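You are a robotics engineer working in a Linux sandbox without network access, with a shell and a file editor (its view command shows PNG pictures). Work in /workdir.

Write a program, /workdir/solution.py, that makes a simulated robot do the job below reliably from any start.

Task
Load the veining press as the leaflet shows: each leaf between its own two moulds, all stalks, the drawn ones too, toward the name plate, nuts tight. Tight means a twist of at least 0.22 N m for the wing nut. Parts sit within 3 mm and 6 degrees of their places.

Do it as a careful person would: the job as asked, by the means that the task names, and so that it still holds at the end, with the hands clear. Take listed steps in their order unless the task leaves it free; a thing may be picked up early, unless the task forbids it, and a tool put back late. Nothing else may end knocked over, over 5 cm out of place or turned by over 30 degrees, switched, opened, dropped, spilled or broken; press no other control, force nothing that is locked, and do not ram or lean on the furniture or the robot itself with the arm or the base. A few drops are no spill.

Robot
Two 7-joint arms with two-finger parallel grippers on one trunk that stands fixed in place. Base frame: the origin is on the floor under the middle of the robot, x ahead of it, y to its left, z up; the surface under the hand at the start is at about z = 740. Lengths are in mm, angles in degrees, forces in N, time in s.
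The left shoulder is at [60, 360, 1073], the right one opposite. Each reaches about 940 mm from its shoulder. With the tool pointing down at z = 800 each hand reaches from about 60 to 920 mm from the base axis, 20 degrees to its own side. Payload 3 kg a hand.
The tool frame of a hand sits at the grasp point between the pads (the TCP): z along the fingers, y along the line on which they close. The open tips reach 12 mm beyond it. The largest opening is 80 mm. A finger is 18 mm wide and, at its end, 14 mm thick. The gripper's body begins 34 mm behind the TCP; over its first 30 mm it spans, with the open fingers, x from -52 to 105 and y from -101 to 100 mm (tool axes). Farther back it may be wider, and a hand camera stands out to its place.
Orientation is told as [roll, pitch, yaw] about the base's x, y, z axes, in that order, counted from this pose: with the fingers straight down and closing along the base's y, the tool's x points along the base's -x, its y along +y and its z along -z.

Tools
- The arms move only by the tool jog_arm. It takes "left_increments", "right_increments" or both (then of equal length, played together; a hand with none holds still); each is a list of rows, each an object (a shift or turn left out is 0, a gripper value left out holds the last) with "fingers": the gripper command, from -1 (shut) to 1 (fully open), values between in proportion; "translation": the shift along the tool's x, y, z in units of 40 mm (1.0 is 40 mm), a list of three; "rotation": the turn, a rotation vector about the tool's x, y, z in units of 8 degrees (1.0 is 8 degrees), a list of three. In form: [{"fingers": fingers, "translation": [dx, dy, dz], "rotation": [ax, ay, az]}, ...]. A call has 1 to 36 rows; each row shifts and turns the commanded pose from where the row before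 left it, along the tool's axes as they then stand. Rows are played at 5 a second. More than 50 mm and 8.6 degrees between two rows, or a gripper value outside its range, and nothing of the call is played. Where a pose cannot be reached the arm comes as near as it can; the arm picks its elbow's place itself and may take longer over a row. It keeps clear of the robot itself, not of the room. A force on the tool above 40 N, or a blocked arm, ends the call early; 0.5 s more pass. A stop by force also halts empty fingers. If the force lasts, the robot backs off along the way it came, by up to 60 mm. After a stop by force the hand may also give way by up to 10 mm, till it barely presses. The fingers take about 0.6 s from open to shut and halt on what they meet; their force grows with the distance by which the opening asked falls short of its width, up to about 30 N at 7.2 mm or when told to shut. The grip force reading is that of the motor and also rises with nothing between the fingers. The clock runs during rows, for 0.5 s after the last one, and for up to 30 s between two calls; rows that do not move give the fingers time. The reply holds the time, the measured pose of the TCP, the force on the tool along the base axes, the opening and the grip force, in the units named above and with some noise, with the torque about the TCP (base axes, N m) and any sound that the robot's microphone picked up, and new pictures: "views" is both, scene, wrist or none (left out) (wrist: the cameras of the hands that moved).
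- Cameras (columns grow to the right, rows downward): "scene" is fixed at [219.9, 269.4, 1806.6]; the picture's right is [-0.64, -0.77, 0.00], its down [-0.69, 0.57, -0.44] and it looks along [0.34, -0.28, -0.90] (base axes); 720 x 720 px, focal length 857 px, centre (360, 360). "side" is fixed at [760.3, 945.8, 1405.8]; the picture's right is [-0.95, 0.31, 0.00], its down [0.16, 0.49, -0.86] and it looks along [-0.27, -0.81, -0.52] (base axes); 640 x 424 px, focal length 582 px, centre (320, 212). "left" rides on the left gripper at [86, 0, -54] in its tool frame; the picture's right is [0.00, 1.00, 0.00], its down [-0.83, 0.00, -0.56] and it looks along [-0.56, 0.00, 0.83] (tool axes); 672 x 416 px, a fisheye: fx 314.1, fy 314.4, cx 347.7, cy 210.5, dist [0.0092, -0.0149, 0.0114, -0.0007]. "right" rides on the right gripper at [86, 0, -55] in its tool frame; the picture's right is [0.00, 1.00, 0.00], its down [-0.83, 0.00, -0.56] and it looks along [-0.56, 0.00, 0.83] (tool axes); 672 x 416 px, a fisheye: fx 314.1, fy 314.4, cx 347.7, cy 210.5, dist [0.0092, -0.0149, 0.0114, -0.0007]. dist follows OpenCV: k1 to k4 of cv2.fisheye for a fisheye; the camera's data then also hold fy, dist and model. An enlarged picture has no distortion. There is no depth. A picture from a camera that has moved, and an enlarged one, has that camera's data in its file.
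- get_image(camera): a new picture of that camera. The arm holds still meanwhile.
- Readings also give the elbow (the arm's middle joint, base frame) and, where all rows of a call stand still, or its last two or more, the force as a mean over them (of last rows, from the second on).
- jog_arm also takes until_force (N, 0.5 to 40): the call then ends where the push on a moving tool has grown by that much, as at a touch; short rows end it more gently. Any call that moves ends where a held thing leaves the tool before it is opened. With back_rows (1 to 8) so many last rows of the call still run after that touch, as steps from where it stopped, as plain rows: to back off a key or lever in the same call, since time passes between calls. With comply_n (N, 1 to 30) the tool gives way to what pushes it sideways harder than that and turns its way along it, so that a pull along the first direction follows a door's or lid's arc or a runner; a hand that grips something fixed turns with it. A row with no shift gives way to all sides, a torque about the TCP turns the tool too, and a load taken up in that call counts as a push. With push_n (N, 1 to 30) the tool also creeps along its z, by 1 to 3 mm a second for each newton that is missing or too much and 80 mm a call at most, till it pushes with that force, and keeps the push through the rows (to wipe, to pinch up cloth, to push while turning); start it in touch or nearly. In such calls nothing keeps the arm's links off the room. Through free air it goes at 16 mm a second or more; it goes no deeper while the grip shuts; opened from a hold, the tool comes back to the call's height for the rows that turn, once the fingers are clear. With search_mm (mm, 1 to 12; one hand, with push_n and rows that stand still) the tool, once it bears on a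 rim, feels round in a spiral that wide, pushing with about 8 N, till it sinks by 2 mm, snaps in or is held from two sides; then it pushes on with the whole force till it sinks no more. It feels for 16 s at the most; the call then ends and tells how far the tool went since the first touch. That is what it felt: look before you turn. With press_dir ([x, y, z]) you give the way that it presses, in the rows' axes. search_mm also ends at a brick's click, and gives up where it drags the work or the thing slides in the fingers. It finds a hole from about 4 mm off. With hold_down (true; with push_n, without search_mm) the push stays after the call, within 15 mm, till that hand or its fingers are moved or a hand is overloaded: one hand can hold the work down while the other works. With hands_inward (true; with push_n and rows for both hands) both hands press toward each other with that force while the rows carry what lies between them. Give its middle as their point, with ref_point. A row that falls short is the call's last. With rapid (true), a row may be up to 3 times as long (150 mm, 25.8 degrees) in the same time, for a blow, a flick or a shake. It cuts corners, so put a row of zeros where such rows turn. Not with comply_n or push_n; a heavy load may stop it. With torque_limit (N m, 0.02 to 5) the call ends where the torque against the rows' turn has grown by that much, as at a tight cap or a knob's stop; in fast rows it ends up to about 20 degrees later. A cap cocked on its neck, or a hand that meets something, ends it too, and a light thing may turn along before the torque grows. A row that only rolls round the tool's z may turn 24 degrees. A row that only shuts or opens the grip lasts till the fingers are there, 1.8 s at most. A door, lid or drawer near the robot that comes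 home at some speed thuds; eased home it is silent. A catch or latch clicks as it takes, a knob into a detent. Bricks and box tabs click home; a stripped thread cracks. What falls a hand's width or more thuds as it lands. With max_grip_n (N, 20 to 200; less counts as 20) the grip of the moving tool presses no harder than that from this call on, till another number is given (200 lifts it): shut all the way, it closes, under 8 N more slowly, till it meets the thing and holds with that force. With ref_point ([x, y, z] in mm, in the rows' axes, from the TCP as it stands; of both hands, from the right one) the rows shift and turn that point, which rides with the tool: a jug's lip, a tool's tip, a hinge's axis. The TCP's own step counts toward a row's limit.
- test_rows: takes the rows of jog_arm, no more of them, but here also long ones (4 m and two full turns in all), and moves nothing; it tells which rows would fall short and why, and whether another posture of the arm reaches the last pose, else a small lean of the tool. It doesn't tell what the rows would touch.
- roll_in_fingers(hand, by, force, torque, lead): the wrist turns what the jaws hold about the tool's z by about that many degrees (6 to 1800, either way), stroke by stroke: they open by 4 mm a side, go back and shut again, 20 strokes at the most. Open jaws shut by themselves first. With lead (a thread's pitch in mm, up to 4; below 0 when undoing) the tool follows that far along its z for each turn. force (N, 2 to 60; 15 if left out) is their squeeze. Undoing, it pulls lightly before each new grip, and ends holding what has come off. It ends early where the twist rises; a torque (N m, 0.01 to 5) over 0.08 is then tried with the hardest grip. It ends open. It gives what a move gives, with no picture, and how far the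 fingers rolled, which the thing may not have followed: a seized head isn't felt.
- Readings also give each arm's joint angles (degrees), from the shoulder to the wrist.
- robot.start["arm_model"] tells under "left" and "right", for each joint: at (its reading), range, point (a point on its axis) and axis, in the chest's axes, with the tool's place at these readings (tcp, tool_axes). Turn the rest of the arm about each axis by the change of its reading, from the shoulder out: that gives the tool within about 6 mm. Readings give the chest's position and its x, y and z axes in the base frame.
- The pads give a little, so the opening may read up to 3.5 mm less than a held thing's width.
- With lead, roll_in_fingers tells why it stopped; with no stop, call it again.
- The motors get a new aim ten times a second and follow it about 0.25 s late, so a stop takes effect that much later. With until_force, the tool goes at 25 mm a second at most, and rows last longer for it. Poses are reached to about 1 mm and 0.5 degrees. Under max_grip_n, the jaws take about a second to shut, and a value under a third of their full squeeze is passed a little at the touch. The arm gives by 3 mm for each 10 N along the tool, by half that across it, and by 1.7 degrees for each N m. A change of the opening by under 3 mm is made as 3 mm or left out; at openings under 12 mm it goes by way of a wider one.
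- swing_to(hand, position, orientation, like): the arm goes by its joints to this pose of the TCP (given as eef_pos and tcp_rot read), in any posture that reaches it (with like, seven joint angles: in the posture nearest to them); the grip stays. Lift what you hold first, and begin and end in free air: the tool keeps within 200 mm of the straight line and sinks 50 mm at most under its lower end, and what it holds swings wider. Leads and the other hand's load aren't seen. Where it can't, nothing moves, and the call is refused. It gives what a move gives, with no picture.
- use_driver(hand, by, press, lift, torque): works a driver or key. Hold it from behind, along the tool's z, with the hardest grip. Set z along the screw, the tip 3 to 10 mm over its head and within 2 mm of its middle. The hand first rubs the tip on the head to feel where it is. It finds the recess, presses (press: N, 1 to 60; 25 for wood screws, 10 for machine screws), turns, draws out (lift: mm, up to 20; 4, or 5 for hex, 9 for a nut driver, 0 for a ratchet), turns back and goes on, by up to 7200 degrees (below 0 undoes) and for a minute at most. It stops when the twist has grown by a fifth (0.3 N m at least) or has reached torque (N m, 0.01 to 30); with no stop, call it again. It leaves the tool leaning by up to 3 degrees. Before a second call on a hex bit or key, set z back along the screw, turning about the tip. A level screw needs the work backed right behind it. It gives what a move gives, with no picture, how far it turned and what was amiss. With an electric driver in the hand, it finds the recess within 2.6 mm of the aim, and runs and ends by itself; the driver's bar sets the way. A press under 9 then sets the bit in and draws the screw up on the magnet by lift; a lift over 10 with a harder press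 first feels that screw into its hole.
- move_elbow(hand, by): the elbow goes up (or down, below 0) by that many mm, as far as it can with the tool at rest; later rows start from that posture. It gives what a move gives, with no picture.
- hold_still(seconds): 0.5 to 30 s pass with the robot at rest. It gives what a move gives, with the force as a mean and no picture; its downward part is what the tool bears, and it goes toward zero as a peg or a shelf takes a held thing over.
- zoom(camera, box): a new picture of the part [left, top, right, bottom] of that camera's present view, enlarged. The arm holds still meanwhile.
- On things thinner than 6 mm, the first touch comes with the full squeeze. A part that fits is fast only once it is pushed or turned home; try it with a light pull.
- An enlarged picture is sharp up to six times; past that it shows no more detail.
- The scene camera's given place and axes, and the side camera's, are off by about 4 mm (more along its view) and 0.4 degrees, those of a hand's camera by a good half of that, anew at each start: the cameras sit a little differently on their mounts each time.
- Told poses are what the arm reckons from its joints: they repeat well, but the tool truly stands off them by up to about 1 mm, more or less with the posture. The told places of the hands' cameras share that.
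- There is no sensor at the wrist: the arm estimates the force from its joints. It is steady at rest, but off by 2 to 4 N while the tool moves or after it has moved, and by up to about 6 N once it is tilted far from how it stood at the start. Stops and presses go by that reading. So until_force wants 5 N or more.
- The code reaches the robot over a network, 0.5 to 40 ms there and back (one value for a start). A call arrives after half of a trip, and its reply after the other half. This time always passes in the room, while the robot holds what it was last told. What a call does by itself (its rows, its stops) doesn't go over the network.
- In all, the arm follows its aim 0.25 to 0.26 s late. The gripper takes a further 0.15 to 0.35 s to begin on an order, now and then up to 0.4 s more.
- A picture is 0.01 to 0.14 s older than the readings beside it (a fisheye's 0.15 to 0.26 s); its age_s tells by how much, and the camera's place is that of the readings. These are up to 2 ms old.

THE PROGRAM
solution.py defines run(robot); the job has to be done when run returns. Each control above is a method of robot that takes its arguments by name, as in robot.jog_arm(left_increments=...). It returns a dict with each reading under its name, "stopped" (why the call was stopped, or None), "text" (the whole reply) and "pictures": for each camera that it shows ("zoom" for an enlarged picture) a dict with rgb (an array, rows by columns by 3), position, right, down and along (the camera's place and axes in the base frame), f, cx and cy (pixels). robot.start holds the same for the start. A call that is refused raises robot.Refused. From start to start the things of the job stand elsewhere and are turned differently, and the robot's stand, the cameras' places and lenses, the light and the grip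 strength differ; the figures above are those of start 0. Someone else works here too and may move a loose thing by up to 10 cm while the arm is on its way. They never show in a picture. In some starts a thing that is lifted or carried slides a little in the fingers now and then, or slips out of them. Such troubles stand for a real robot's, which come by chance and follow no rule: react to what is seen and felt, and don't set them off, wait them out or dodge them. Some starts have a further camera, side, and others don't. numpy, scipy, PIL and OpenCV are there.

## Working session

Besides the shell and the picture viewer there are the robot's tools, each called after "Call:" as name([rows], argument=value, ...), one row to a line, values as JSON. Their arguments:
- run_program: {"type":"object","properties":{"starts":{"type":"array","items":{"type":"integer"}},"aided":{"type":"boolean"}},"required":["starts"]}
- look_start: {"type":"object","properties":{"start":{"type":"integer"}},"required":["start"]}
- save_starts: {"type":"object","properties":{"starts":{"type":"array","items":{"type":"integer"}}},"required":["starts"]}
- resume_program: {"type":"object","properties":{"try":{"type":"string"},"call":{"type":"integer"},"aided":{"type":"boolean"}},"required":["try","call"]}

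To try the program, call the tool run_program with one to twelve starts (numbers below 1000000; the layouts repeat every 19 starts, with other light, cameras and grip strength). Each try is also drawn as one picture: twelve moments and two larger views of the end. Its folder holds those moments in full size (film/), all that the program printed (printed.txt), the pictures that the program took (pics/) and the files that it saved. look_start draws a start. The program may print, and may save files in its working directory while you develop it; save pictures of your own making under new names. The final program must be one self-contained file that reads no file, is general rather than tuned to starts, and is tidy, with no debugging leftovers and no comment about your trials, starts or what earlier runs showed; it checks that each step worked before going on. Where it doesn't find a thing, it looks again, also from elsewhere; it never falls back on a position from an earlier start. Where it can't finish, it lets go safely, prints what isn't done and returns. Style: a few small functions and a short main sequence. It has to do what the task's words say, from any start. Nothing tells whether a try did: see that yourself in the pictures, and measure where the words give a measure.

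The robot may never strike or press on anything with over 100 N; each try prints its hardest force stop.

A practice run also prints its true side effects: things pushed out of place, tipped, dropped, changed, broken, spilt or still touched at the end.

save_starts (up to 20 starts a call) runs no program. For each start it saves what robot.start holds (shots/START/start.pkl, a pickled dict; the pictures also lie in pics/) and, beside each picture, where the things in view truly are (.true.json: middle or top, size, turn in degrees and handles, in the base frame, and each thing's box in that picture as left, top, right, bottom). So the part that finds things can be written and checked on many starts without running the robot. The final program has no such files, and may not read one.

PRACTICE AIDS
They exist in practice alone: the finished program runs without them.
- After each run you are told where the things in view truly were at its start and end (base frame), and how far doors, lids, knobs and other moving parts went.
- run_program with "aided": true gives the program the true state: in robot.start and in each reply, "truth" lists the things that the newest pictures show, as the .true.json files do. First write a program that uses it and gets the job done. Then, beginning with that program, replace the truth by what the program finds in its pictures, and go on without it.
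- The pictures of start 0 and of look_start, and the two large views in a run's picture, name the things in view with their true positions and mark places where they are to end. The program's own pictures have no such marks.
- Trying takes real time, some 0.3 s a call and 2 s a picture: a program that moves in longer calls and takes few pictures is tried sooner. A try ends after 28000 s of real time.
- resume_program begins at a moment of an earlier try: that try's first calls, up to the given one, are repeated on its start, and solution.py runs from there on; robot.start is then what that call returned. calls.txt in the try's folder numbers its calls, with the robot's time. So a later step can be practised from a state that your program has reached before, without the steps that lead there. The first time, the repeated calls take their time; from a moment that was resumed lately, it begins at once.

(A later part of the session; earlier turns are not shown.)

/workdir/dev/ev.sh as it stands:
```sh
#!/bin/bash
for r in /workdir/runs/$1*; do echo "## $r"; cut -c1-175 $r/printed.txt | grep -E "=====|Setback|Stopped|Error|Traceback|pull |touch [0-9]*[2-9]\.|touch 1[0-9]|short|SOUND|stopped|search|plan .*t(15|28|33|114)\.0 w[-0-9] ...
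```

```bash
cd /workdir; wc -l src/*; dev/ev.sh 043 80 | cut -c1-220
```

```text
   92 src/a_head.py
  105 src/b_parts.py
   33 src/c_view.py
   86 src/d_see.py
   54 src/d_spot.py
   69 src/d_tell.py
  153 src/e_arm.py
  217 src/f_bench.py
  240 src/g_handle.py
  168 src/h_steps.py
 1217 total
## /workdir/runs/043_start104
[267 385s] ===== 6 stack_plate yellow mould True
[296 422s] lower touch 37.5 at [545.  183.1 840.3] aim [544.8 182.9 802.8]
[297 428s] press_down {'search_mm': 2} to [545.1 183.9 801.9] w55.6 F[ 0.5 -0.9  0.5] stopped in row 3 (left hand): it sank and bears again, or is held from two sides; the com
[377 546s] ===== 9 stack_plate red mould True
[408 591s] lower touch 13.5 at [544.9 183.  836.2] aim [544.6 182.5 822.7]
[409 595s] press_down {'search_mm': 2} to [544.8 183.5 822.1] w55.6 F[ 2.1 -1.1  2.3] stopped in row 3 (left hand): it sank and bears again, or is held from two sides; the com
[416 605s] ===== 10 stack_plate press bar
[454 657s] lower touch 3.5 at [805.3 117.  764.5] aim [800.7 116.9 761. ]
[456 660s] pull press bar by 34
[468 675s] lower touch 2.6 at [783.5 130.9 757.9] aim [783.3 131.1 755.3]
[581 832s] ===== 13 put_washer 52.0
[618 880s] lower touch 3.9 at [496.7 137.2 849.2] aim [497.  136.8 845.3]
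[773 1095s] ===== 15 fasten_nut 52.0
[796 1136s] lower touch 13.6 at [ 821.8 -112.6  769.2] aim [ 821.  -112.5  755.6]
Setback: the fingers are blocked behind the wing nut
[863 1242s] lower touch 14.1 at [ 820.  -112.5  769.7] aim [ 819.9 -112.7  755.6]
Setback: the fingers are blocked behind the wing nut
[919 1324s] plan 92 grips: right grip [ 794.2 -123.1  754.3] y43.8 t10.0 w-26 goal [514.  -42.  755.1] y90.0 t114.0 w36 lean 28
[955 1373s] plan 76 grips: right grip [495.5 -41.3 755.6] y-180.2 t50.0 w-144 goal [514.  -42.  744.6] y60.0 t28.0 w-116 lean 34
## /workdir/runs/043_start106
[420 600s] ===== 10 stack_plate press bar
[462 664s] pull cork block by 34
[470 676s] pull press bar by 34
[540 772s] ===== 12 put_washer -52.0
[575 820s] lower touch 4.9 at [433.7 106.2 848.3] aim [433.5 106.  843.4]
[637 906s] ===== 14 fasten_nut -52.0
Setback: the fingers miss the wings of the nut
## /workdir/runs/043_start107
[81 101s] ===== 1 stack_plate blue mould
[110 140s] lower touch 69.5 at [507.8 227.7 843.5] aim [507.6 227.9 774. ]
[111 150s] press_down {'search_mm': 2} to [506.4 228.2 775.8] w55.8 F[-1.   0.2 -2.8] stopped in row 3 (left hand): it sank and bears again, or is held from two sides; the com
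[153 213s] ===== 3 stack_plate blue mould True
[174 246s]   short right [  0.9 -19.   -0.4  -0.1   0.   -0.1] [564.5 291.8 889.5] y-24.4 t0.6 F [1.3 2.5 0.2]
[191 272s] ===== 4 stack_plate yellow mould
[227 331s] press_down {'search_mm': 2} to [505.9 227.6 793.1] w55.9 F[-0.8 -0.2 -1.6] stopped in row 3 (left hand): it sank and bears again, or is held from two sides; the com
[234 339s] ===== 5 lay_leaf round leaf
[260 381s] lower touch 2.0 at [541.8 269.1 796.4] aim [541.9 269.  794.4]
Setback: the round leaf does not lie in its hollow
[337 484s] ===== 7 stack_plate red mould
[366 523s] lower touch 2.9 at [506.7 227.6 815.7] aim [506.8 228.5 812.8]
[406 582s] ===== 9 stack_plate red mould True
[427 614s]   short right [ -0.3 -18.4  -0.7  -0.1   0.1   0.1] [564.5 291.6 890.2] y-24.7 t0.3 F [ 0.3  0.2 -1.2]
[444 636s] ===== 10 stack_plate press bar
[486 695s] pull cork block by 10
[492 703s] lower touch 3.9 at [802.2 232.  765.3] aim [796.3 232.9 761.4]
[494 707s] pull press bar by 36
[523 744s] lower touch 3.4 at [506.4 229.2 836.1] aim [506.2 229.1 832.7]
Setback: the press bar is not seated
[589 843s]   short right [-10.5   2.6  -2.4  -0.3   0.1   0.1] [ 296.  -292.   889.8] y16.1 t0.0 F [1.9 0.1 1.1]
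Setback: no press bar was found
[594 847s]   short right [ 74.6  43.5 157.7  -0.3   0.1 -16.1] [ 380. -330. 1050.] y0.0 t0.0 F [ 2.1 -0.2  1.2]
Setback: no press bar was found
[687 980s]   short right [-12.4   4.5  -5.5   0.1   0.    0.9] [ 296.  -292.   889.8] y16.1 t0.0 F [0.1 1.8 0.3]
Setback: no press bar was found
[766 1100s]   short right [-12.9   3.8  -5.3   0.   -0.1   0.7] [ 296.  -292.   889.8] y16.1 t0.0 F [1.8 2.1 0.1]
Setback: no press bar was found
Setback: no press bar was found
Stopped: too many setbacks. Not done: press bar, looking for the small parts, washer, washer, wing nut, wing nut, last check of a nut, last check of a nut
## /workdir/runs/043_start112
[87 107s] ===== 1 stack_plate blue mould
Setback: the blue mould has been moved
[277 379s] ===== 5 lay_leaf round leaf
[295 413s] jog stopped in row 4 (right hand): the held thing left the tool; the commanded pose is now the measured one
Setback: the right arm was stopped: stopped in row 4 (right hand): the held thing left the tool; the commanded pose is now the measured one
[356 502s] ===== 6 stack_plate yellow mould True
[387 544s] lower touch 38.8 at [495.6  36.1 842.3] aim [494.7  35.8 803.5]
[388 549s] press_down {'search_mm': 2} to [494.7  34.5 803.9] w55.8 F[0.9 0.6 1.7] stopped in row 3 (right hand): it sank and bears again, or is held from two sides; the comma
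[504 711s] ===== 10 stack_plate press bar
[546 773s] pull press bar by 36
[709 991s] ===== 14 fasten_nut -52.0
[735 1029s] jog stopped in row 5 (right hand): the held thing left the tool; the commanded pose is now the measured one
Setback: the right arm was stopped: stopped in row 5 (right hand): the held thing left the tool; the commanded pose is now the measured one
[806 1138s] SOUND ['heard: thud']
[806 1138s] jog stopped in row 19 (right hand): the held thing left the tool; the commanded pose is now the measured one
Setback: the right arm was stopped: stopped in row 19 (right hand): the held thing left the tool; the commanded pose is now the measured one
[864 1228s] pull wing nut by 60
[880 1246s] plan 172 grips: left grip [764.7 259.4 755.5] y-171.0 t5.0 w-163 goal [572.  298.  744.6] y90.0 t28.0 w21 lean 55
[888 1264s] lower touch 5.0 at [765.2 258.9 760.8] aim [764.6 259.6 755.8]
Setback: the fingers are blocked beside the wing nut
[937 1333s] plan 448 grips: left grip [734.  -19.5 766.3] y-163.1 t15.0 w-134 goal [568.  296.  747.6] y-120.0 t28.0 w-15 lean 27
Setback: the wing nut is not in the fingers
[1012 1481s] pull wing nut by 60
[1036 1520s] lower touch 6.4 at [676.7 -30.8 766.6] aim [676.3 -31.5 760.2]
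Setback: the fingers are blocked beside the wing nut
[1087 1588s] plan 118 grips: left grip [760.9 259.  754.5] y-171.0 t0.0 w-163 goal [570.  298.  748.2] y90.0 t33.0 w20 lean 56
[1238 1809s] ===== 15 fasten_nut 52.0
[1262 1845s] lower touch 6.9 at [675.1 -29.1 765.9] aim [675.3 -29.  759. ]
Setback: the fingers are blocked beside the wing nut
[1319 1925s] lower touch 4.4 at [674.5 -29.6 766. ] aim [675.  -29.5 761.6]
Setback: the fingers are blocked beside the wing nut
[1388 2028s] lower touch 7.3 at [675.2 -28.7 766.4] aim [675.  -29.3 759.1]
Setback: the fingers are blocked beside the wing nut
[1447 2114s] lower touch 7.3 at [675.7 -30.1 766.3] aim [675.3 -29.2 759. ]
Setback: the fingers are blocked beside the wing nut
[1504 2196s] lower touch 6.8 at [675.1 -29.7 765.9] aim [675.2 -29.4 759.1]
Setback: the fingers are blocked beside the wing nut
[1568 2292s] lower touch 6.9 at [675.4 -29.9 766. ] aim [675.3 -29.1 759.1]
Setback: the fingers are blocked beside the wing nut
Stopped: too many setbacks. Not done: wing nut, last check of a nut, last check of a nut
```

```bash
cd /workdir; cat src/a_head.py src/b_parts.py src/c_view.py
```

```text
"""Loads the veining press: six moulds with three leaves between them, the bar, washers and nuts.

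Poses are 4 x 4 matrices in the base frame, in mm and degrees. A part's own frame lies in the middle
of its underside, x along its length; stalks and the name plate are on its -y side.
"""
from dataclasses import dataclass, field
from functools import lru_cache
from itertools import product

import cv2
import numpy as np
from numpy.linalg import inv, norm
from scipy.spatial import ConvexHull, KDTree
from scipy.spatial.distance import cdist
from scipy.spatial.transform import Rotation


class Trouble(Exception):
    """A step did not work."""


# ---------------------------------------------------------------- geometry

DOWN = np.diag([-1.0, 1.0, -1.0, 1.0])


def pose(at=(0, 0, 0), yaw=0, pitch=0, roll=0):
    T = np.eye(4)
    T[:3, :3] = Rotation.from_euler("xyz", [roll, pitch, yaw], degrees=True).as_matrix()
    T[:3, 3] = at
    return T


def nudge(x):
    """The pose made of a shift x[:3] and a rotation vector x[3:]."""
    T = np.eye(4)
    T[:3, :3], T[:3, 3] = cv2.Rodrigues(np.radians(x[3:6]))[0], x[:3]
    return T


def step_between(A, B):
    """The shift and rotation vector that lead from A to B, in A's axes."""
    D = inv(A) @ B
    return np.r_[D[:3, 3], Rotation.from_matrix(D[:3, :3]).as_rotvec(degrees=True)]


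def carry(T, points):
    return np.asarray(points, float) @ T[:3, :3].T + T[:3, 3]


def raised(T, by):
    return pose((0, 0, by)) @ T


def at_height(T, z):
    return raised(T, z - T[2, 3])


def bearing(v):
    return np.degrees(np.arctan2(v[1], v[0]))


def yaw_of(T):
    return bearing(T[:, 1]) - 90


def tilt_of(T):
    return np.degrees(np.arccos(np.clip(T[2, 2], -1, 1)))


def wrap(angle, middle=0):
    return (angle - middle + 180) % 360 - 180 + middle


def box(x, y, z):
    return np.array(list(product(x, y, z)), float)


def ring(radius, z, x=0, count=36):
    a = np.arange(count) * 2 * np.pi / count
    return np.c_[x + radius * np.cos(a), radius * np.sin(a), np.full(count, z)]


def grid(xs, ys, z):
    x, y = np.meshgrid(xs, ys)
    return np.dstack([x, y, np.full(x.shape, z)])


def apart(A, B):
    """The level distance between two poses."""
    return norm(A[:2, 3] - B[:2, 3])



# ---------------------------------------------------------------- the things

TABLE = 740.0                   # height of the table top
CARRY = TABLE + 145             # height of the tool between places
AREA = grid(np.arange(280, 980, 2.0), np.arange(-360, 620, 2.0), TABLE)
STUDS, STUD_TOP, PITCH = (-52.0, 52.0), 98.5, 1.25
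BASE_TOP, BAR_TOP, NUT_SEAT = 18.0, 90.0, 91.0
LEAFLET_SLOPE, LEAFLET_WIDTH = np.tan(np.radians(60)), 420
WRIST_MIDDLE = -45              # middle of the last joint's range
EDGE = 0.03                     # least contrast of an edge

# Redness and yellowness, counted from the table's, and how far they may stray.
TINTS = {"table": (0, 0, 0.13), "steel": (-0.06, -0.12, 0.1), "wood": (0.14, 0.18, 0.13), "brass": (0.3, 0.76, 0.22),
         "base": (-0.24, -0.04, 0.16), "blue": (-0.42, -0.43, 0.3), "yellow": (0.08, 0.6, 0.2),
         "red": (0.59, -0.03, 0.3), "rose": (-0.51, 0.47, 0.18), "round": (-0.39, 0.73, 0.2),
         "willow": (-0.51, 0.17, 0.22), "stalk": (-0.34, 0.33, 0.3)}


@dataclass(eq=False)
class Part:
    name: str
    solids: list                # convex pieces, each given by its corners
    colours: list               # of the first pieces
    rims: list = field(default_factory=list)      # holes and other round edges
    rests: tuple = (0,)         # heights over the table at which it may lie
    span: float = 0             # width between the fingers
    opening: float = 0          # of the fingers beside it

    @property
    def corners(self):
        return np.vstack(self.solids)

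    @property
    def top(self):
        return self.corners[:, 2].max()

    def lowest(self, T):
        return min(carry(T, self.corners)[:, 2].min(), T[2, 3])

    def bounds(self, margin):
        points, margin = np.vstack([(0, 0, 0), *self.solids, *self.rims]), np.array([margin, margin, 1])
        return box(*np.transpose([points.min(0) - margin, points.max(0) + margin]))


def slab(length, width, height, bevel=0.4):
    half = np.array([length, width, height]) / 2
    return np.vstack([box(*np.outer(half - bevel + bevel * axis, (-1, 1))) for axis in np.eye(3)]) + [0, 0, half[2]]


def disc(radius, low, high):
    return np.vstack([ring(radius, low), ring(radius, high)])


def plate(name, solid, colour):
    width, top = 2 * solid[:, 1].max(), solid[:, 2].max()
    return Part(name, [solid], [colour], [ring(4.65, top, x) for x in STUDS], span=width, opening=width + 6)


def leaf(kind, half_outline):
    blade = np.array([(side * x, y, 0) for y, x in [(-22, 0), *half_outline, (22, 0)] for side in (-1, 1)])
    stalk, wire = carry(pose(roll=90), disc(2.5, 38, 62)), carry(pose(roll=90), disc(1, 20, 39))
    return Part(f"{kind} leaf", [blade, stalk, wire], [kind, "stalk"], rests=(14.7, 2), span=5, opening=22)


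def wing(side):
    outline = [(6, 3.5), (11, 4.5), (19.5, 12.5), (20, 18.5), (18, 22), (12.7, 22), (6, 9.5)]
    return np.array([(side * x, y, z) for x, z in outline for y in (-1.75, 1.75)])


BASE = Part("base", [slab(170, 90, BASE_TOP, 1.2)], ["base"], [ring(3, STUD_TOP, x) for x in STUDS])
MOULDS = {colour: plate(f"{colour} mould", slab(138, 56, 10), colour) for colour in ("blue", "yellow", "red")}
LEAVES = {"blue": leaf("rose", [(-17.6, 9), (-8.5, 15.7), (0.5, 16.6), (11.8, 12), (18.6, 6)]),
          "yellow": leaf("round", [(-18.3, 12), (-9.8, 20), (1.2, 22), (13.4, 18.2), (20.4, 10.3)]),
          "red": leaf("willow", [(-15.7, 5.6), (-8, 8.2), (0.5, 8.7), (9.6, 7), (17, 4)])}
NUT = Part("wing nut", [disc(7.7, 0, 10), wing(-1), wing(1)], ["brass"] * 3, [ring(4.2, 0), ring(4.2, 10)],
           span=39.5, opening=50)
CORK = Part("cork block", [slab(215, 46, 14)], ["wood"])
BOARD = Part("nut board", [slab(120, 36, 8)], ["wood"])
# The sides of the steel parts mirror their surroundings, so only their top faces are looked for.
BAR = plate("press bar", box((-68.8, 68.8), (-15.8, 15.8), (12,)), "steel")
WASHER = Part("washer", [ring(11.05, 2)], ["steel"], [ring(4.3, 2)], rests=(16, 8, 0), span=22, opening=32)

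# The hand in the tool frame: body, motor, camera and wrist.
HAND = [np.vstack([box((-25, 25), (-88, 88), (-34,)), box((-25, 25), (-101, 101), (-45, -110))]),
        box((-52, -25), (-13, 13), (-45, -84)),
        np.array([(x, y, z) for x, z in ((25, -92), (76, -58), (96, -48), (115, -72), (85, -105)) for y in (-24, 24)]),
        box((-50, 50), (-50, 50), (-110, -210)), box((-90, 90), (-90, 90), (-210, -300))]


def loaded_base(height):
    """The base with the moulds stacked on it to that height."""
    moulds = [slab(138, 56, min(height - BASE_TOP, 60)) + (0, 0, BASE_TOP)] if height > BASE_TOP else []
    return Part("press", BASE.solids + moulds, BASE.colours, BASE.rims)


def top_face(part):
    return Part(part.name, [part.corners[part.corners[:, 2] > part.top - 0.1]], part.colours, part.rims)


def fingers(opening):
    """The two fingers in the tool frame."""
    return [np.vstack([box((-half, half), (side * opening / 2, side * (opening / 2 + thick)), (z,))
                       for half, thick, z in ((9, 14, 12), (11, 26, -34))]) for side in (-1, 1)]

# ---------------------------------------------------------------- pictures

def camera_pose(picture):
    T = np.eye(4)
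    T[:3] = np.transpose([picture[k] for k in ("right", "down", "along", "position")])
    return T


class View:
    """An enlarged picture of a hand camera."""

    def __init__(self, arm, picture):
        self.arm, self.told = arm, camera_pose(picture)
        self.focal, self.centre = picture["f"], np.array([picture["cx"], picture["cy"]]) - 0.5
        r, g, b = np.moveaxis(np.log(picture["rgb"].astype(np.float32) + 12), -1, 0)
        self.image = cv2.GaussianBlur(np.dstack([r - g, g - b, (r + g + b) / 5]), (0, 0), 1)
        self.in_the_way = [carry(arm.pose, finger) for finger in fingers(arm.width)]

    @property
    def camera(self):
        return self.told @ self.arm.mount_error

    def project(self, points):
        v = carry(inv(self.camera), points)
        return self.centre + self.focal * v[..., :2] / np.maximum(v[..., 2:], 1)

    def sample(self, pixels):
        """Redness, yellowness and brightness at these pixels; NaN outside the picture."""
        return cv2.remap(self.image, pixels.astype(np.float32), None, cv2.INTER_LINEAR, borderValue=[np.nan] * 3)

    def colour(self, points):
        return self.sample(self.project(points)) - self.arm.table_colour
```

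```bash
cd /workdir; cat src/d_spot.py src/d_see.py src/d_tell.py src/e_arm.py
```

```text
# ---------------------------------------------------------------- finding by colour

def likeness(views, points, colour):
    """How much the pictures show that colour at these points, from 0 to 1; the sharpest counts most."""
    *tint, spread = TINTS[colour]
    total, weight = 0, 1e-9
    for view in views:
        seen = view.colour(points)[..., :2]
        saturation = np.clip(seen @ tint / (norm(tint) ** 2 + 1e-9), 0.72, 1.15)
        off = norm(seen - saturation[..., None] * tint, axis=2)
        sharpness = np.isfinite(off) * (view.focal / norm(points - view.camera[:3, 3], axis=2)) ** 4
        total = total + sharpness * np.nan_to_num(np.clip(1.3 * (1 - off / spread), 0, 1))
        weight = weight + sharpness
    return total / weight


def template(corners):
    """A filter for the mean inside these corners less the mean around them."""
    half = int(abs(corners).max()) + 5
    inside = np.zeros((2 * half + 1,) * 2, np.uint8)
    cv2.fillConvexPoly(inside, np.int32(16 * (corners[hull_of(corners)] + half)), 1, shift=4)
    around = cv2.dilate(inside, cv2.getStructuringElement(cv2.MORPH_ELLIPSE, (7, 7))) - inside
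    return inside / inside.sum() - around / around.sum()


def spot(views, part, area, level, allowed=True):
    """The poses at which the area shows the part's shape and colours best, with their scores."""
    cell, yaws = area[0, 1, 0] - area[0, 0, 0], np.arange(0, 360 if "stalk" in part.colours else 180, 5)
    scores = np.zeros((len(yaws), *area.shape[:2]), np.float32)
    for solid, colour in zip(part.solids, part.colours):
        seen = likeness(views, area * [1, 1, 0] + [0, 0, level + solid[:, 2].max()], colour).astype(np.float32)
        for score, yaw in zip(scores, yaws):
            shape = template(carry(pose(yaw=yaw), solid)[:, :2] / cell) / len(part.colours)
            score += cv2.filter2D(seen, -1, shape, borderType=cv2.BORDER_CONSTANT)
    best, found = scores.max(0) * allowed, []
    for _ in range(8):
        peak = np.unravel_index(best.argmax(), best.shape)
        found.append((best[peak], pose((*area[peak][:2], level), yaws[scores[:, peak[0], peak[1]].argmax()])))
        size = np.maximum(np.ptp(part.corners, axis=0)[:2], 40)
        best[(abs(carry(inv(found[-1][1]), area)[..., :2]) < 0.9 * size).all(2)] = -1
    return found


def leaflet_foot(views):
    """The middle of the leaflet's lower edge: the nearest long step from table to paper."""
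    paper = cv2.blur(likeness(views, AREA, "steel"), (5, 211), borderType=cv2.BORDER_CONSTANT)
    step = np.roll(paper, -2, 1) - np.roll(paper, 3, 1)
    step[:, :3] = step[:, -2:] = 0
    step[:, (step.max(0) > 0.65 * step.max()).argmax() + 6:] = 0
    if step.max() < 0.25:
        raise Trouble("the leaflet was not found")
    return AREA[np.unravel_index(step.argmax(), step.shape)]

# ---------------------------------------------------------------- measuring by edges

def hull_of(pixels):
    return cv2.convexHull(pixels.astype(np.float32), returnPoints=False)[:, 0]


def covered(pixels, corners, margin):
    """Which pixels lie in the convex hull of the corners, grown by the margin."""
    a = corners[hull_of(corners)]
    side = np.roll(a, -1, 0) - a
    outward = side[:, ::-1] * [1, -1] / (norm(side, axis=1, keepdims=True) + 1e-9)
    return (pixels @ outward.T - (a * outward).sum(1)).max(1) < margin


def outline(view, part, T):
    """Points on the part's visible edges and the edges' directions, in the part's frame."""
    seen = [view.project(carry(T, solid)) for solid in part.solids]
    hiding = [view.project(solid) for solid in view.in_the_way]
    loops = [(solid[hull_of(s)], [o for o in seen if o is not s]) for solid, s in zip(part.solids, seen)]
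    spacing = np.ptp(part.corners, axis=0).max() / 60
    eye = carry(inv(T), view.camera[:3, 3])[2]
    found = []
    for loop, others in loops + [(rim, []) for rim in part.rims if (eye > rim[0, 2]) == (rim[0, 2] > 0)]:
        sides = zip(loop, np.roll(loop, -1, 0) - loop)
        edge = np.array([[*(a + side * (k + 0.5) / count), *(side / norm(side))] for a, side in sides
                         for count in [int(norm(side) / spacing) + 1] for k in range(count)])
        pixels = view.project(carry(T, edge[:, :3]))
        keep = covered(pixels, box((0, view.image.shape[1]), (0, view.image.shape[0]), (0,))[:, :2], -6)
        for corners in others + hiding:
            keep &= ~covered(pixels, corners, 4)
        found.append(edge[keep])
    return np.hsplit(np.vstack(found), 2)


def match_edges(view, part, T, reach):
    """For each point of the outline the strongest edge within reach: where, across what, how strong."""
    points, along = outline(view, part, T)
    if len(points) < 12:
        raise Trouble(f"the {part.name} is out of view")
    pixels = view.project(carry(T, points))
    tangent = view.project(carry(T, points + 0.1 * along)) - pixels
    across = tangent[:, ::-1] * [1, -1] / (norm(tangent, axis=1, keepdims=True) + 1e-9)
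    scale = view.focal / carry(inv(view.camera) @ T, points)[:, 2:]
    offsets = np.linspace(-reach, reach, 41)
    probes = pixels[:, None] + (across * scale)[:, None] * offsets[:, None]
    contrast = np.nan_to_num(norm(view.sample(probes + across[:, None]) - view.sample(probes - across[:, None]), axis=2))
    weighed = (np.minimum(contrast, 0.15) + 0.3 * contrast) * np.exp(-0.5 * (offsets / reach) ** 2)
    best, row = weighed.argmax(1), np.arange(len(points))
    near = abs(offsets - offsets[best, None]) * scale < 3
    weight = (contrast * near) ** 4 + 1e-12 * near
    shift = (weight * offsets).sum(1) / weight.sum(1)
    return points, pixels + across * scale * shift[:, None], across / scale, contrast[row, best]


def misses(view, T, matches):
    points, pixels, across, _ = matches
    return ((view.project(carry(T, points)) - pixels) * across).sum(1)


def adjust(residuals, x, slack, tolerance):
    """Least squares that heeds outliers little and expects x to stay within the slack."""
    for _ in range(4):
        r = residuals(x)
        slopes = np.transpose([(residuals(x + 1e-3 * e) - r) / 1e-3 for e in np.eye(len(x))])
        weighed = slopes.T * 20 / (len(r) + 20) / (tolerance ** 2 + r ** 2)
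        x = x - np.linalg.solve(weighed @ slopes + np.diag(1 / np.square(slack)), weighed @ r + x / np.square(slack))
    return x


def best_fit(fits):
    return max(fits, key=lambda found: found[1])


def fit(views, part, guess, slack, reaches=(5, 3, 1.5, 0.8)):
    """Moves the model onto the pictures' edges; returns its pose and the share of its outline that fits."""
    x = np.zeros(6)
    for reach in reaches:
        found = [match_edges(view, part, guess @ nudge(x), reach) for view in views]
        strong = np.concatenate([m[3] for m in found]) > EDGE

        def residuals(x):
            return np.concatenate([misses(view, guess @ nudge(x), m) for view, m in zip(views, found)])[strong]

        x = adjust(residuals, x, slack, 0.3 * reach)
    return guess @ nudge(x), np.sum(abs(residuals(x)) < 0.45) / len(strong)


# ---------------------------------------------------------------- telling things apart

def line_darkness(view, T, starts, ends):
    """How much darker than their surroundings these lines on a mould's top are."""
    starts, ends = np.array(starts, float), np.array(ends, float)
    across = (ends - starts)[:, ::-1] * [1, -1] / norm(ends - starts, axis=1, keepdims=True)
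    flat = np.linspace(starts, ends, 9)[:, None] + np.linspace(-2.5, 2.5, 15)[:, None, None] * across
    points = carry(T, np.insert(flat, 2, 10, axis=3)).reshape(9, -1, 3)
    profile = view.colour(points)[..., 2].mean(0).reshape(15, -1)
    return np.mean(np.minimum(profile[:3].max(0), profile[-3:].max(0)) - profile[3:-3].min(0))


def read_mould(view, T):
    """The mould's pose with its stalk toward -y, and whether it is the upper one, which has the stalk drawn."""
    roots = np.repeat([(0, y) for y in (-15.7, -8.6, -1.7, 5.2)], 2, axis=0)
    tips = [np.tile([(-spread, 8), (spread, 8)], (4, 1)) for spread in range(5, 19)]
    ways = [T, T @ pose(yaw=180)]
    stalks = np.array([line_darkness(view, way, [(0, -23.5)], [(0, -27)]) for way in ways])
    veins = np.array([max(line_darkness(view, way, roots + 0.3 * t, roots + 0.85 * t) for t in tips) for way in ways])
    is_upper = stalks.max() > 0.16
    marks = stalks if is_upper else veins
    if not abs(marks[0] - marks[1]) > 0.04:
        raise Trouble("the drawing on a mould cannot be read")
    return ways[marks.argmax()], is_upper


def name_plate_seen(views, base):
    """How much the middle of the base's -y side differs from its ends; a middling value if it wasn't seen."""
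    facing = [view for view in views if carry(inv(base), view.camera[:3, 3])[1] < -80]
    middle, ends = (carry(base, grid(np.r_[xs, -xs], (-45,), 0) + [[(0, 0, z)] for z in (5, 7, 11, 13)])
                    for xs in (np.arange(2, 45, 3), np.arange(60, 80, 2)))
    contrasts = [norm(np.median(view.colour(middle), (0, 1)) - np.median(view.colour(ends), (0, 1))) for view in facing]
    contrasts = [contrast for contrast in contrasts if contrast >= 0]
    return np.median(contrasts) if contrasts else 0.09


def mismatch(view, bodies, brass):
    """For each of many sets of points, how far it lies in the picture from these brass points, and they from it."""
    bodies, brass = view.project(bodies), view.project(brass)
    gaps = cdist(bodies.reshape(-1, 2), brass[::len(brass) // 40]).reshape(*bodies.shape[:2], -1)
    return KDTree(brass).query(bodies)[0].mean(1) + gaps.min(1).mean(1)


def nut_pose(views, near):
    """The pose of a nut that may lie any way up, and the share of its outline that fits."""
    space = near + 1.5 * box(range(-24, 25), range(-24, 25), range(-12, 17)).reshape(49, -1, 3)
    tinted = np.array([likeness([view], space, "brass") > 0.2 for view in views])
    glaring = np.array([view.colour(space)[..., 2] > 0.2 for view in views])
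    brass = space[(tinted | glaring).all(0) & (tinted.sum(0) > 1)]
    if len(brass) < 100:
        return None, 0
    body = np.vstack([0.8 * piece[::len(piece) // 14] + 0.2 * piece.mean(0) for piece in NUT.solids]) - (0, 0, 10)
    random = np.random.default_rng(0)
    turns, places = Rotation.random(2000, random_state=0), np.tile(brass.mean(0), (2000, 1))
    for count, spread in ((100, 1), (100, 1), (50, 0.6), (50, 0.6), (25, 0.3), (12, 0)):
        bodies = places[:, None] + body @ turns.as_matrix().transpose(0, 2, 1)
        costs = sum(mismatch(view, bodies, brass) for view in views).reshape(-1, 10)
        best = 10 * np.arange(len(costs)) + costs.argmin(1)
        kept = np.repeat(best[np.argsort(costs.min(1))[:count]], 10)
        noise = spread * random.normal(0, 1, (len(kept), 6)) * (np.arange(len(kept)) % 10 > 0)[:, None]
        turns, places = Rotation.from_rotvec(0.15 * noise[:, :3]) * turns[kept], places[kept] + 1.5 * noise[:, 3:]
    middles = [nudge(x) for x in np.c_[places, turns.as_rotvec(degrees=True)][::10]]
    for _ in range(2):
        T, share = best_fit(fit(views, NUT, middle @ pose((0, 0, -10)), (9, 9, 9, 40, 40, 40), (3, 2, 1.2, 0.8))
                            for middle in middles)
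        middles = [T @ pose((0, 0, 10), roll=roll) for roll in range(-45, 46, 15)]
    return T, share


# ---------------------------------------------------------------- arms

def as_row(step):
    return {"translation": list(step[:3] / 40), "rotation": list(step[3:] / 8)}


class Arm:
    """One arm with its gripper and its camera."""

    def __init__(self, robot, side):
        self.robot, self.side, self.sign = robot, side, 1 if side == "left" else -1
        self.shoulder = pose((*robot.start["arm_model"][side]["point"][0][:2], robot.start["chest position"][2]))
        self.read(robot.start)
        self.aim = self.pose
        self.lens = robot.start["pictures"][side]
        self.mount = inv(self.pose) @ camera_pose(self.lens)
        self.mount_error, self.table_colour = np.eye(4), np.zeros(3)
        self.part = self.hold = None      # what the fingers hold, and its pose in the tool frame

    def read(self, reply):
        roll, pitch, yaw = reply[self.side + "_tcp_rot"]
        self.pose = pose(reply[self.side + "_eef_pos"], yaw, pitch, roll) @ DOWN
        self.force = np.array(reply[self.side + "_force"])
        self.width = reply[self.side + "_grip_width"]
        self.joints = reply[self.side + "_joint angles"]

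    def heading(self, T):
        return bearing(T[:2, 3] - self.shoulder[:2, 3])

    def wrist(self, T, near=WRIST_MIDDLE):
        """About what the last joint reads at this pose of the tool."""
        return wrap(self.sign * (yaw_of(T) - self.heading(T)), near)

    def wound(self, T):
        """How far the tool can turn clockwise from this pose until the last joint is in the middle of its range."""
        return self.sign * (self.wrist(T) - WRIST_MIDDLE)

    def strain(self, T):
        """Grows as the pose nears the ends of the arm's reach or of the last joint's range."""
        reach = norm(carry(T, (0, 0, -210)) - self.shoulder[:3, 3])
        twist = abs(self.wound(T))
        return (reach / 400 + max(reach - 765, 0) ** 2 / 300 + max(380 - reach, 0) / 20
                + twist / 200 + max(twist - 130, 0) / 15)

    def rows(self, start, goal, wrist, step, turn_step):
        """Rows of a straight move, turning the way that keeps the last joint in its range."""
        swing = wrap(self.heading(goal) - self.heading(start))
        turn = self.sign * (self.wrist(goal) - self.wrist(start, wrist)) + swing
        if abs(wrap(turn)) < 10 and apart(start, goal) < 120:
            turn = wrap(turn)
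        lean = step_between(pose(yaw=turn) @ start, goal) * [0, 0, 0, 1, 1, 1]
        shift = goal[:3, 3] - start[:3, 3]
        count = int(max(norm(shift) / step, (abs(turn) + norm(lean)) / turn_step)) + 1
        path = []
        for share in np.linspace(0, 1, count + 1):
            path.append(pose(yaw=share * turn) @ start @ nudge(share * lean))
            path[-1][:3, 3] = start[:3, 3] + share * shift
        return [as_row(step_between(a, b)) for a, b in zip(path, path[1:])]

    def jog(self, rows, **options):
        """Plays the rows; returns why they were stopped, if they were."""
        for first in range(0, len(rows), 36):
            reply = self.robot.jog_arm(**{self.side + "_increments": rows[first:first + 36]}, **options)
            self.read(reply)
            if reply["stopped"]:
                self.aim = self.pose
                return reply["stopped"]

    def go(self, goal, step=40, **limit):
        """A straight move. Given a limit of force or torque, it may end early and then says so."""
        stopped = self.jog(self.rows(self.aim, goal, self.joints[6], step, 8) + [{}] * 2, **limit)
        if stopped and not limit:
            raise Trouble(f"the {self.side} arm was stopped: {stopped}")
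        if not stopped:
            miss = step_between(goal, self.pose)
            self.aim = goal @ nudge(miss * np.where(abs(miss) > [1.2] * 3 + [0.6] * 3, 1, 0.5))
        return bool(stopped)

    def lower(self, goal, force=8, step=5):
        """Goes gently toward the goal; returns how far above it a touch ended the move."""
        return self.pose[2, 3] - goal[2, 3] if self.go(goal, step, until_force=force) else 0

    def press_down(self, rows, force, **options):
        """Plays the rows while the tool pushes straight down."""
        self.jog(rows, push_n=force, press_dir=list(-self.pose[2, :3]), **options)
        self.aim = self.pose

    def roll(self, angle):
        """Turns the tool about its own axis, clockwise as seen from behind."""
        count = int(abs(angle) / 23) + 1
        self.aim = self.aim @ pose(yaw=angle)
        if stopped := self.jog([{"rotation": [0, 0, angle / count / 8]}] * count):
            raise Trouble(f"the {self.side} arm was stopped: {stopped}")

    def rise(self, height=CARRY):
        if self.aim[2, 3] < height - 3:
            self.go(at_height(self.aim, height), 25)

    def travel(self, goal):
        """Up to a safe height, across and down."""
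        self.rise()
        self.go(at_height(goal, max(CARRY, goal[2, 3])))
        if goal[2, 3] < CARRY:
            self.go(goal)

    def park(self):
        self.travel(pose((380, 75 + 405 * self.sign, TABLE + 310)) @ DOWN)

    def unfold(self):
        """Swings from the parked pose toward the table, into a posture with the elbow up and no twist."""
        self.read(self.robot.swing_to(hand=self.side, position=[600, 80 + 180 * self.sign, TABLE + 290],
                                      orientation=[0, 0, 0], like=[20, 20, 0, 100, 0, 70, 20]))
        self.aim = self.pose

    def reaches(self, *goals):
        rows, start, wrist = [], self.aim, self.joints[6]
        for goal in goals:
            rows += self.rows(start, goal, wrist, 300, 60)
            start, wrist = goal, self.wrist(goal)
        return "in reach" in self.robot.test_rows(**{self.side + "_increments": rows})["text"]

    def grip(self, opening, squeeze=200):
        self.jog([{"fingers": min(opening, 80) / 40 - 1}, {}], max_grip_n=squeeze)

    def check_grip(self):
        if not -3.7 < self.width - self.part.span < 1.5:
            part, self.part = self.part, None
            raise Trouble(f"the {part.name} is not in the fingers")

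    def look(self, points):
        """An enlarged picture of these points, taken once the arm has come to rest."""
        self.read(self.robot.hold_still(seconds=0.6))
        v = carry(inv(self.pose @ self.mount @ self.mount_error), points)
        off_axis = norm(v[:, :2], axis=1, keepdims=True) + 1e-9
        pixels = self.lens["f"] * np.arctan2(off_axis, v[:, 2:]) * v[:, :2] / off_axis
        pixels += [self.lens["cx"], self.lens["cy"]]
        size = np.array(self.lens["rgb"].shape[1::-1])
        low, high = np.clip(pixels.min(0) - 8, 0, size - 40), np.clip(pixels.max(0) + 8, 40, size)
        reply = self.robot.zoom(camera=self.side, box=[int(n) for n in (*low, *high)])
        return View(self, reply["pictures"]["zoom"])

    def look_at(self, part, T, margin=12):
        view = self.look(carry(T, part.bounds(margin)))
        if self.part not in (None, part):
            view.in_the_way.append(carry(self.pose @ self.hold, self.part.bounds(1)))
        return view

    def face(self, T, spin=0, distance=135):
        """Points the tool at a place from above, leaning as far as the reach needs."""
        lean = np.clip((apart(self.shoulder, T) - 700) / 7, 0, 25)
        self.travel(pose(T[:3, 3], self.heading(T), -lean) @ pose((0, 0, distance), spin) @ DOWN)
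```

```bash
cd /workdir; cat src/f_bench.py
```

```text
# ---------------------------------------------------------------- the table

@lru_cache
def hand_faces(opening):
    return [ConvexHull(piece).equations for piece in fingers(opening) + HAND]


def pierce(points, pieces):
    return any((points @ faces[:, :3].T + faces[:, 3] < 0).all(1).any() for faces in pieces)


class Bench:
    """The two arms and what they have seen of the table."""

    def __init__(self, robot):
        self.arms = [Arm(robot, side) for side in ("left", "right")]
        self.arm = self.arms[1]           # the one at work; the other is parked
        self.views, self.surveys = [], 0
        self.emptied = []                 # places cleared since the last survey
        self.press = self.foot = None     # the base's pose, and the middle of the leaflet's lower edge
        self.room, self.boards = None, []  # over the area: the distance to the nearest thing
        self.topmost, self.stack, self.nuts = BASE, BASE_TOP, set()
        self.setbacks = 0                 # in the present step

    def use(self, arm):
        if arm is not self.arm or abs(arm.joints[2]) > 60:
            self.arm.park()
            self.arm = arm
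            arm.unfold()
        return arm

    def nearest_arm(self, T):
        return self.use(min(self.arms, key=lambda arm: apart(arm.shoulder, T) - 30 * (arm is self.arm)))

    def survey(self):
        """Pictures of the whole table, each time from other places."""
        ahead, aside, height = [(0, 180, 395), (40, 110, 330), (-30, 250, 360)][self.surveys % 3]
        self.views, self.emptied = [], []
        for arm in sorted(self.arms, key=lambda arm: arm is not self.arm):
            self.use(arm).grip(80)
            y = 130 + arm.sign * aside
            for x in (370, 600 + ahead):
                arm.travel(pose((x, y, TABLE + height)) @ DOWN)
                self.views.append(arm.look(box((x - 100, x + 340), (y - 320, y + 320), (TABLE,))))
            arm.table_colour += np.nanmedian([view.colour(AREA[::4, 20:240:4]) for view in self.views[-2:]], (0, 1, 2))
        bare = np.pad(likeness(self.views, AREA, "table") > 0.25, 1)
        self.room = 2 * cv2.distanceTransform(bare.astype(np.uint8), cv2.DIST_L2, 5)[1:-1, 1:-1]
        self.surveys += 1
        if self.stack == BAR_TOP:
            self.measure_boards()
        if self.foot is not None:
            self.measure_press(pose(yaw=self.nearest_arm(self.press).heading(self.press)) @ DOWN)

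    def measure_boards(self):
        """Finds the two nut boards. The close pictures join the survey, in which a washer hardly shows."""
        self.boards = []
        for guess in self.candidates(BOARD):
            arm = self.nearest_arm(guess)
            arm.face(guess, distance=170)
            self.views.append(arm.look_at(BOARD, guess, 40))
            T, share = best_fit(fit(self.views[-1:], BOARD, guess @ pose((0, y, 0), yaw), (6, 6, 0.3, 0.1, 0.1, 6))
                                for y in range(-12, 13, 6) for yaw in (-6, 0, 6))
            if share > 0.7:
                self.boards.append(T)
            if len(self.boards) == 2:
                break

    def behind_leaflet(self, points, margin):
        x, y, z = np.moveaxis(points - self.foot, -1, 0)
        return (abs(y) < LEAFLET_WIDTH / 2 + 25) & (x + margin > z / LEAFLET_SLOPE)

    def press_points(self):
        tops = [grid(np.linspace(-x, x, 36), np.linspace(-y, y, 20), z).reshape(-1, 3)
                for x, y, z in ((86, 46, BASE_TOP), (70, 29, self.stack))]
        studs = [ring(6, z, x, 8) for x in STUDS for z in np.arange(STUD_TOP + 2, self.stack, -5)]
        nuts = [ring(radius, z, x) for x in self.nuts for radius in (8, 15, 22) for z in (105, 116)]
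        return carry(self.press, np.vstack(tops + studs + nuts))

    def clearance(self, ground=()):
        """A test of whether the hand has room at a pose; ground holds further points to keep off."""
        hard = np.vstack([self.press_points(), *ground])
        clutter = AREA[::3, ::3][self.room[::3, ::3] == 0] + (0, 0, 28)

        def clear(tool, opening):
            tips, body = carry(tool, np.vstack(fingers(opening))), carry(tool, np.vstack(HAND))
            faces = hand_faces(opening)
            return not (tips[:, 2].min() < TABLE + 0.6 or body[:, 2].min() < TABLE + 4
                        or self.behind_leaflet(tips, 1).any() or self.behind_leaflet(body, 6).any()
                        or pierce(carry(inv(tool), hard), faces)
                        or body[:, 2].min() < TABLE + 28 and pierce(carry(inv(tool), clutter), faces[2:]))
        return clear

    def free_spots(self):
        """Three roomy places on the bare table, near the press and this arm."""
        to_press, to_arm = (norm(AREA[..., :2] - T[:2, 3], axis=2) for T in (self.press, self.arm.shoulder))
        merit = np.minimum(self.room, 130) - 0.15 * abs(to_press - 260) - 0.2 * abs(to_arm - 580)
        spots = []
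        for _ in range(3):
            spots.append(AREA[np.unravel_index(merit.argmax(), merit.shape)])
            merit[norm(AREA - spots[-1], axis=2) < 70] = -np.inf
        return spots

    def candidates(self, part):
        """Where the survey shows something like the part on the table, the likeliest first."""
        allowed = np.maximum.accumulate(self.room > 12, axis=1) & ~self.behind_leaflet(AREA, 8)
        allowed &= AREA[..., 0] < self.foot[0] + 50
        allowed &= (abs(carry(inv(self.press), AREA)[..., :2]) > (90, 50)).any(2)
        found = [found for rest in {part.rests[0], part.rests[-1]}
                 for found in spot(self.views, part, AREA, TABLE + rest, allowed)]
        found.sort(key=lambda found: -found[0])
        places, emptied = [], [T for taken, T in self.emptied if taken is part]
        for score, T in found:
            if score > max(0.1, 0.4 * found[0][0]) and all(apart(T, other) > 25 for other in places + emptied):
                places.append(T)
        return places[:5]

    def measure(self, part, guess):
        """The part's pose from a close look near the guess, and a picture; no pose if it isn't there."""
        arm, views = self.nearest_arm(guess), []
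        reach = abs(part.corners).max() + 25
        middle = raised(guess, part.top / 2)
        arm.grip(80)
        for spin in {NUT: (-55, 0, 55), WASHER: (-35, 35)}.get(part, (0,)):
            arm.face(middle, spin, max(125, reach + 50))
            views.append(arm.look(middle[:3, 3] + box((-reach, reach), (-reach, reach), (0,))))
        if part is NUT:
            T, share = nut_pose(views, middle[:3, 3])
            return (T if share > 0.65 else None), views[0]
        area = guess[:3, 3] + grid(*[np.arange(-reach - 15, reach + 15)] * 2, 0)
        levels = [TABLE + rest for rest in part.rests] if guess[2, 3] < TABLE + 20 else [guess[2, 3]]
        guesses = [spot(views, part, area, level)[0][1] for level in levels]
        for slack in ((6, 6, 1, 0.5, 0.5, 6), (6, 6, 6, 12, 12, 6)):
            T, share = best_fit(fit(views, part, G, slack) for G in guesses)
            if share > 0.8:
                break
        return (T if share > 0.65 else None), views[0]

    def find(self, part, accept=lambda view, T: T):
        """The measured pose of a part on the table that is accepted."""
        for guess in self.candidates(part):
            T, view = self.measure(part, guess)
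            if T is not None and (T := accept(view, T)) is not None:
                return T
        raise Trouble(f"no {part.name} was found")

    def measure_press(self, tool):
        """Looks at the press from both sides, past what the hand holds, with the tool turned as given."""
        arm, model = self.arm, loaded_base(self.stack)
        for _ in range(3):
            above, views = raised(self.press, 20), []
            above[:3, :3] = tool[:3, :3]
            for eye in sorted((above @ pose((-10, side, -130)) for side in (-80, 80)), key=lambda T: apart(T, arm.aim)):
                arm.travel(eye)
                views.append(arm.look_at(model, self.press))
            guess = pose((*self.press[:2, 3], TABLE), yaw_of(self.press))
            T, share = best_fit(fit(views, model, guess, (3, 3, 1.5, 0.05, 0.05, 3), reaches)
                                for reaches in ((2, 1.5, 1, 0.8), (8, 5, 3, 1.5, 0.8)))
            if share > 0.55:
                self.press = T
                return
            arm.go(raised(arm.aim, 170))
            view = arm.look(guess[:3, 3] + box((-200, 200), (-200, 200), (0,)))
            T = spot([view], BASE, guess[:3, 3] + grid(*[np.arange(-210, 210, 2.0)] * 2, 0), TABLE)[0][1]
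            self.press = min((T, T @ pose(yaw=180)), key=lambda way: abs(wrap(yaw_of(way) - yaw_of(guess))))
        raise Trouble("the press cannot be measured")


def calibrate(bench, arm):
    """Measures the base from all round, and with it how the arm's camera sits; returns the pictures."""
    bench.use(arm)
    eyes = [bench.press @ pose((0, 0, 30), yaw, lean) @ pose((0, 0, 150)) @ DOWN
            for yaw in (0, 90, 180, 270) for lean in (-22, 15)]
    views, seen = [], []
    for eye in sorted(eyes, key=arm.wrist):
        if arm.reaches(eye):
            arm.travel(eye)
            view = arm.look_at(BASE, bench.press, 20)
            T, share = fit([view], BASE, bench.press, (20, 20, 5, 1, 1, 5), (10, 6, 3, 1.5))
            if share > 0.5:
                views.append(view)
                seen.append(T)
    if len(views) < 4:
        raise Trouble("the base cannot be measured")
    x = np.zeros(12)
    for reach in (1.5, 1, 0.8):
        found = [match_edges(view, BASE, T, reach) for view, T in zip(views, seen)]

        def residuals(x):
            arm.mount_error = nudge(x[:6])
            return np.concatenate([misses(v, bench.press @ nudge(x[6:]), m)[m[3] > EDGE] for v, m in zip(views, found)])

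        for tolerance in (3, 1, 0.2):
            x = adjust(residuals, x, (9, 9, 9, 1, 1, 1, 20, 20, 2, 0.3, 0.3, 9), tolerance)
        arm.mount_error = nudge(x[:6])
        seen = [bench.press @ nudge(x[6:])] * len(views)
    bench.press = pose((*seen[0][:2, 3], TABLE), yaw_of(seen[0]))
    return views


def get_ready(bench):
    """Finds the base, its name plate and the leaflet, and calibrates both hand cameras."""
    if not bench.views:
        bench.survey()
    score, bench.press = spot(bench.views, BASE, AREA, TABLE)[0]
    if score < 0.3:
        raise Trouble("the base was not found")
    views = [view for arm in sorted(bench.arms, key=lambda arm: arm is not bench.arm) for view in calibrate(bench, arm)]
    front, back = (name_plate_seen(views, bench.press @ pose(yaw=yaw)) for yaw in (0, 180))
    if abs(front - back) < 0.04:
        raise Trouble("the name plate was not found")
    bench.press = bench.press @ pose(yaw=0 if front > back else 180)
    roughly = pose(leaflet_foot(bench.views))
    arm = bench.nearest_arm(roughly)
    arm.face(roughly @ pose((-30, 0, 0)), distance=220)
    bench.foot = leaflet_foot(bench.views + [arm.look(carry(roughly, box((-40, 40), (-230, 230), (0,))))])
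```

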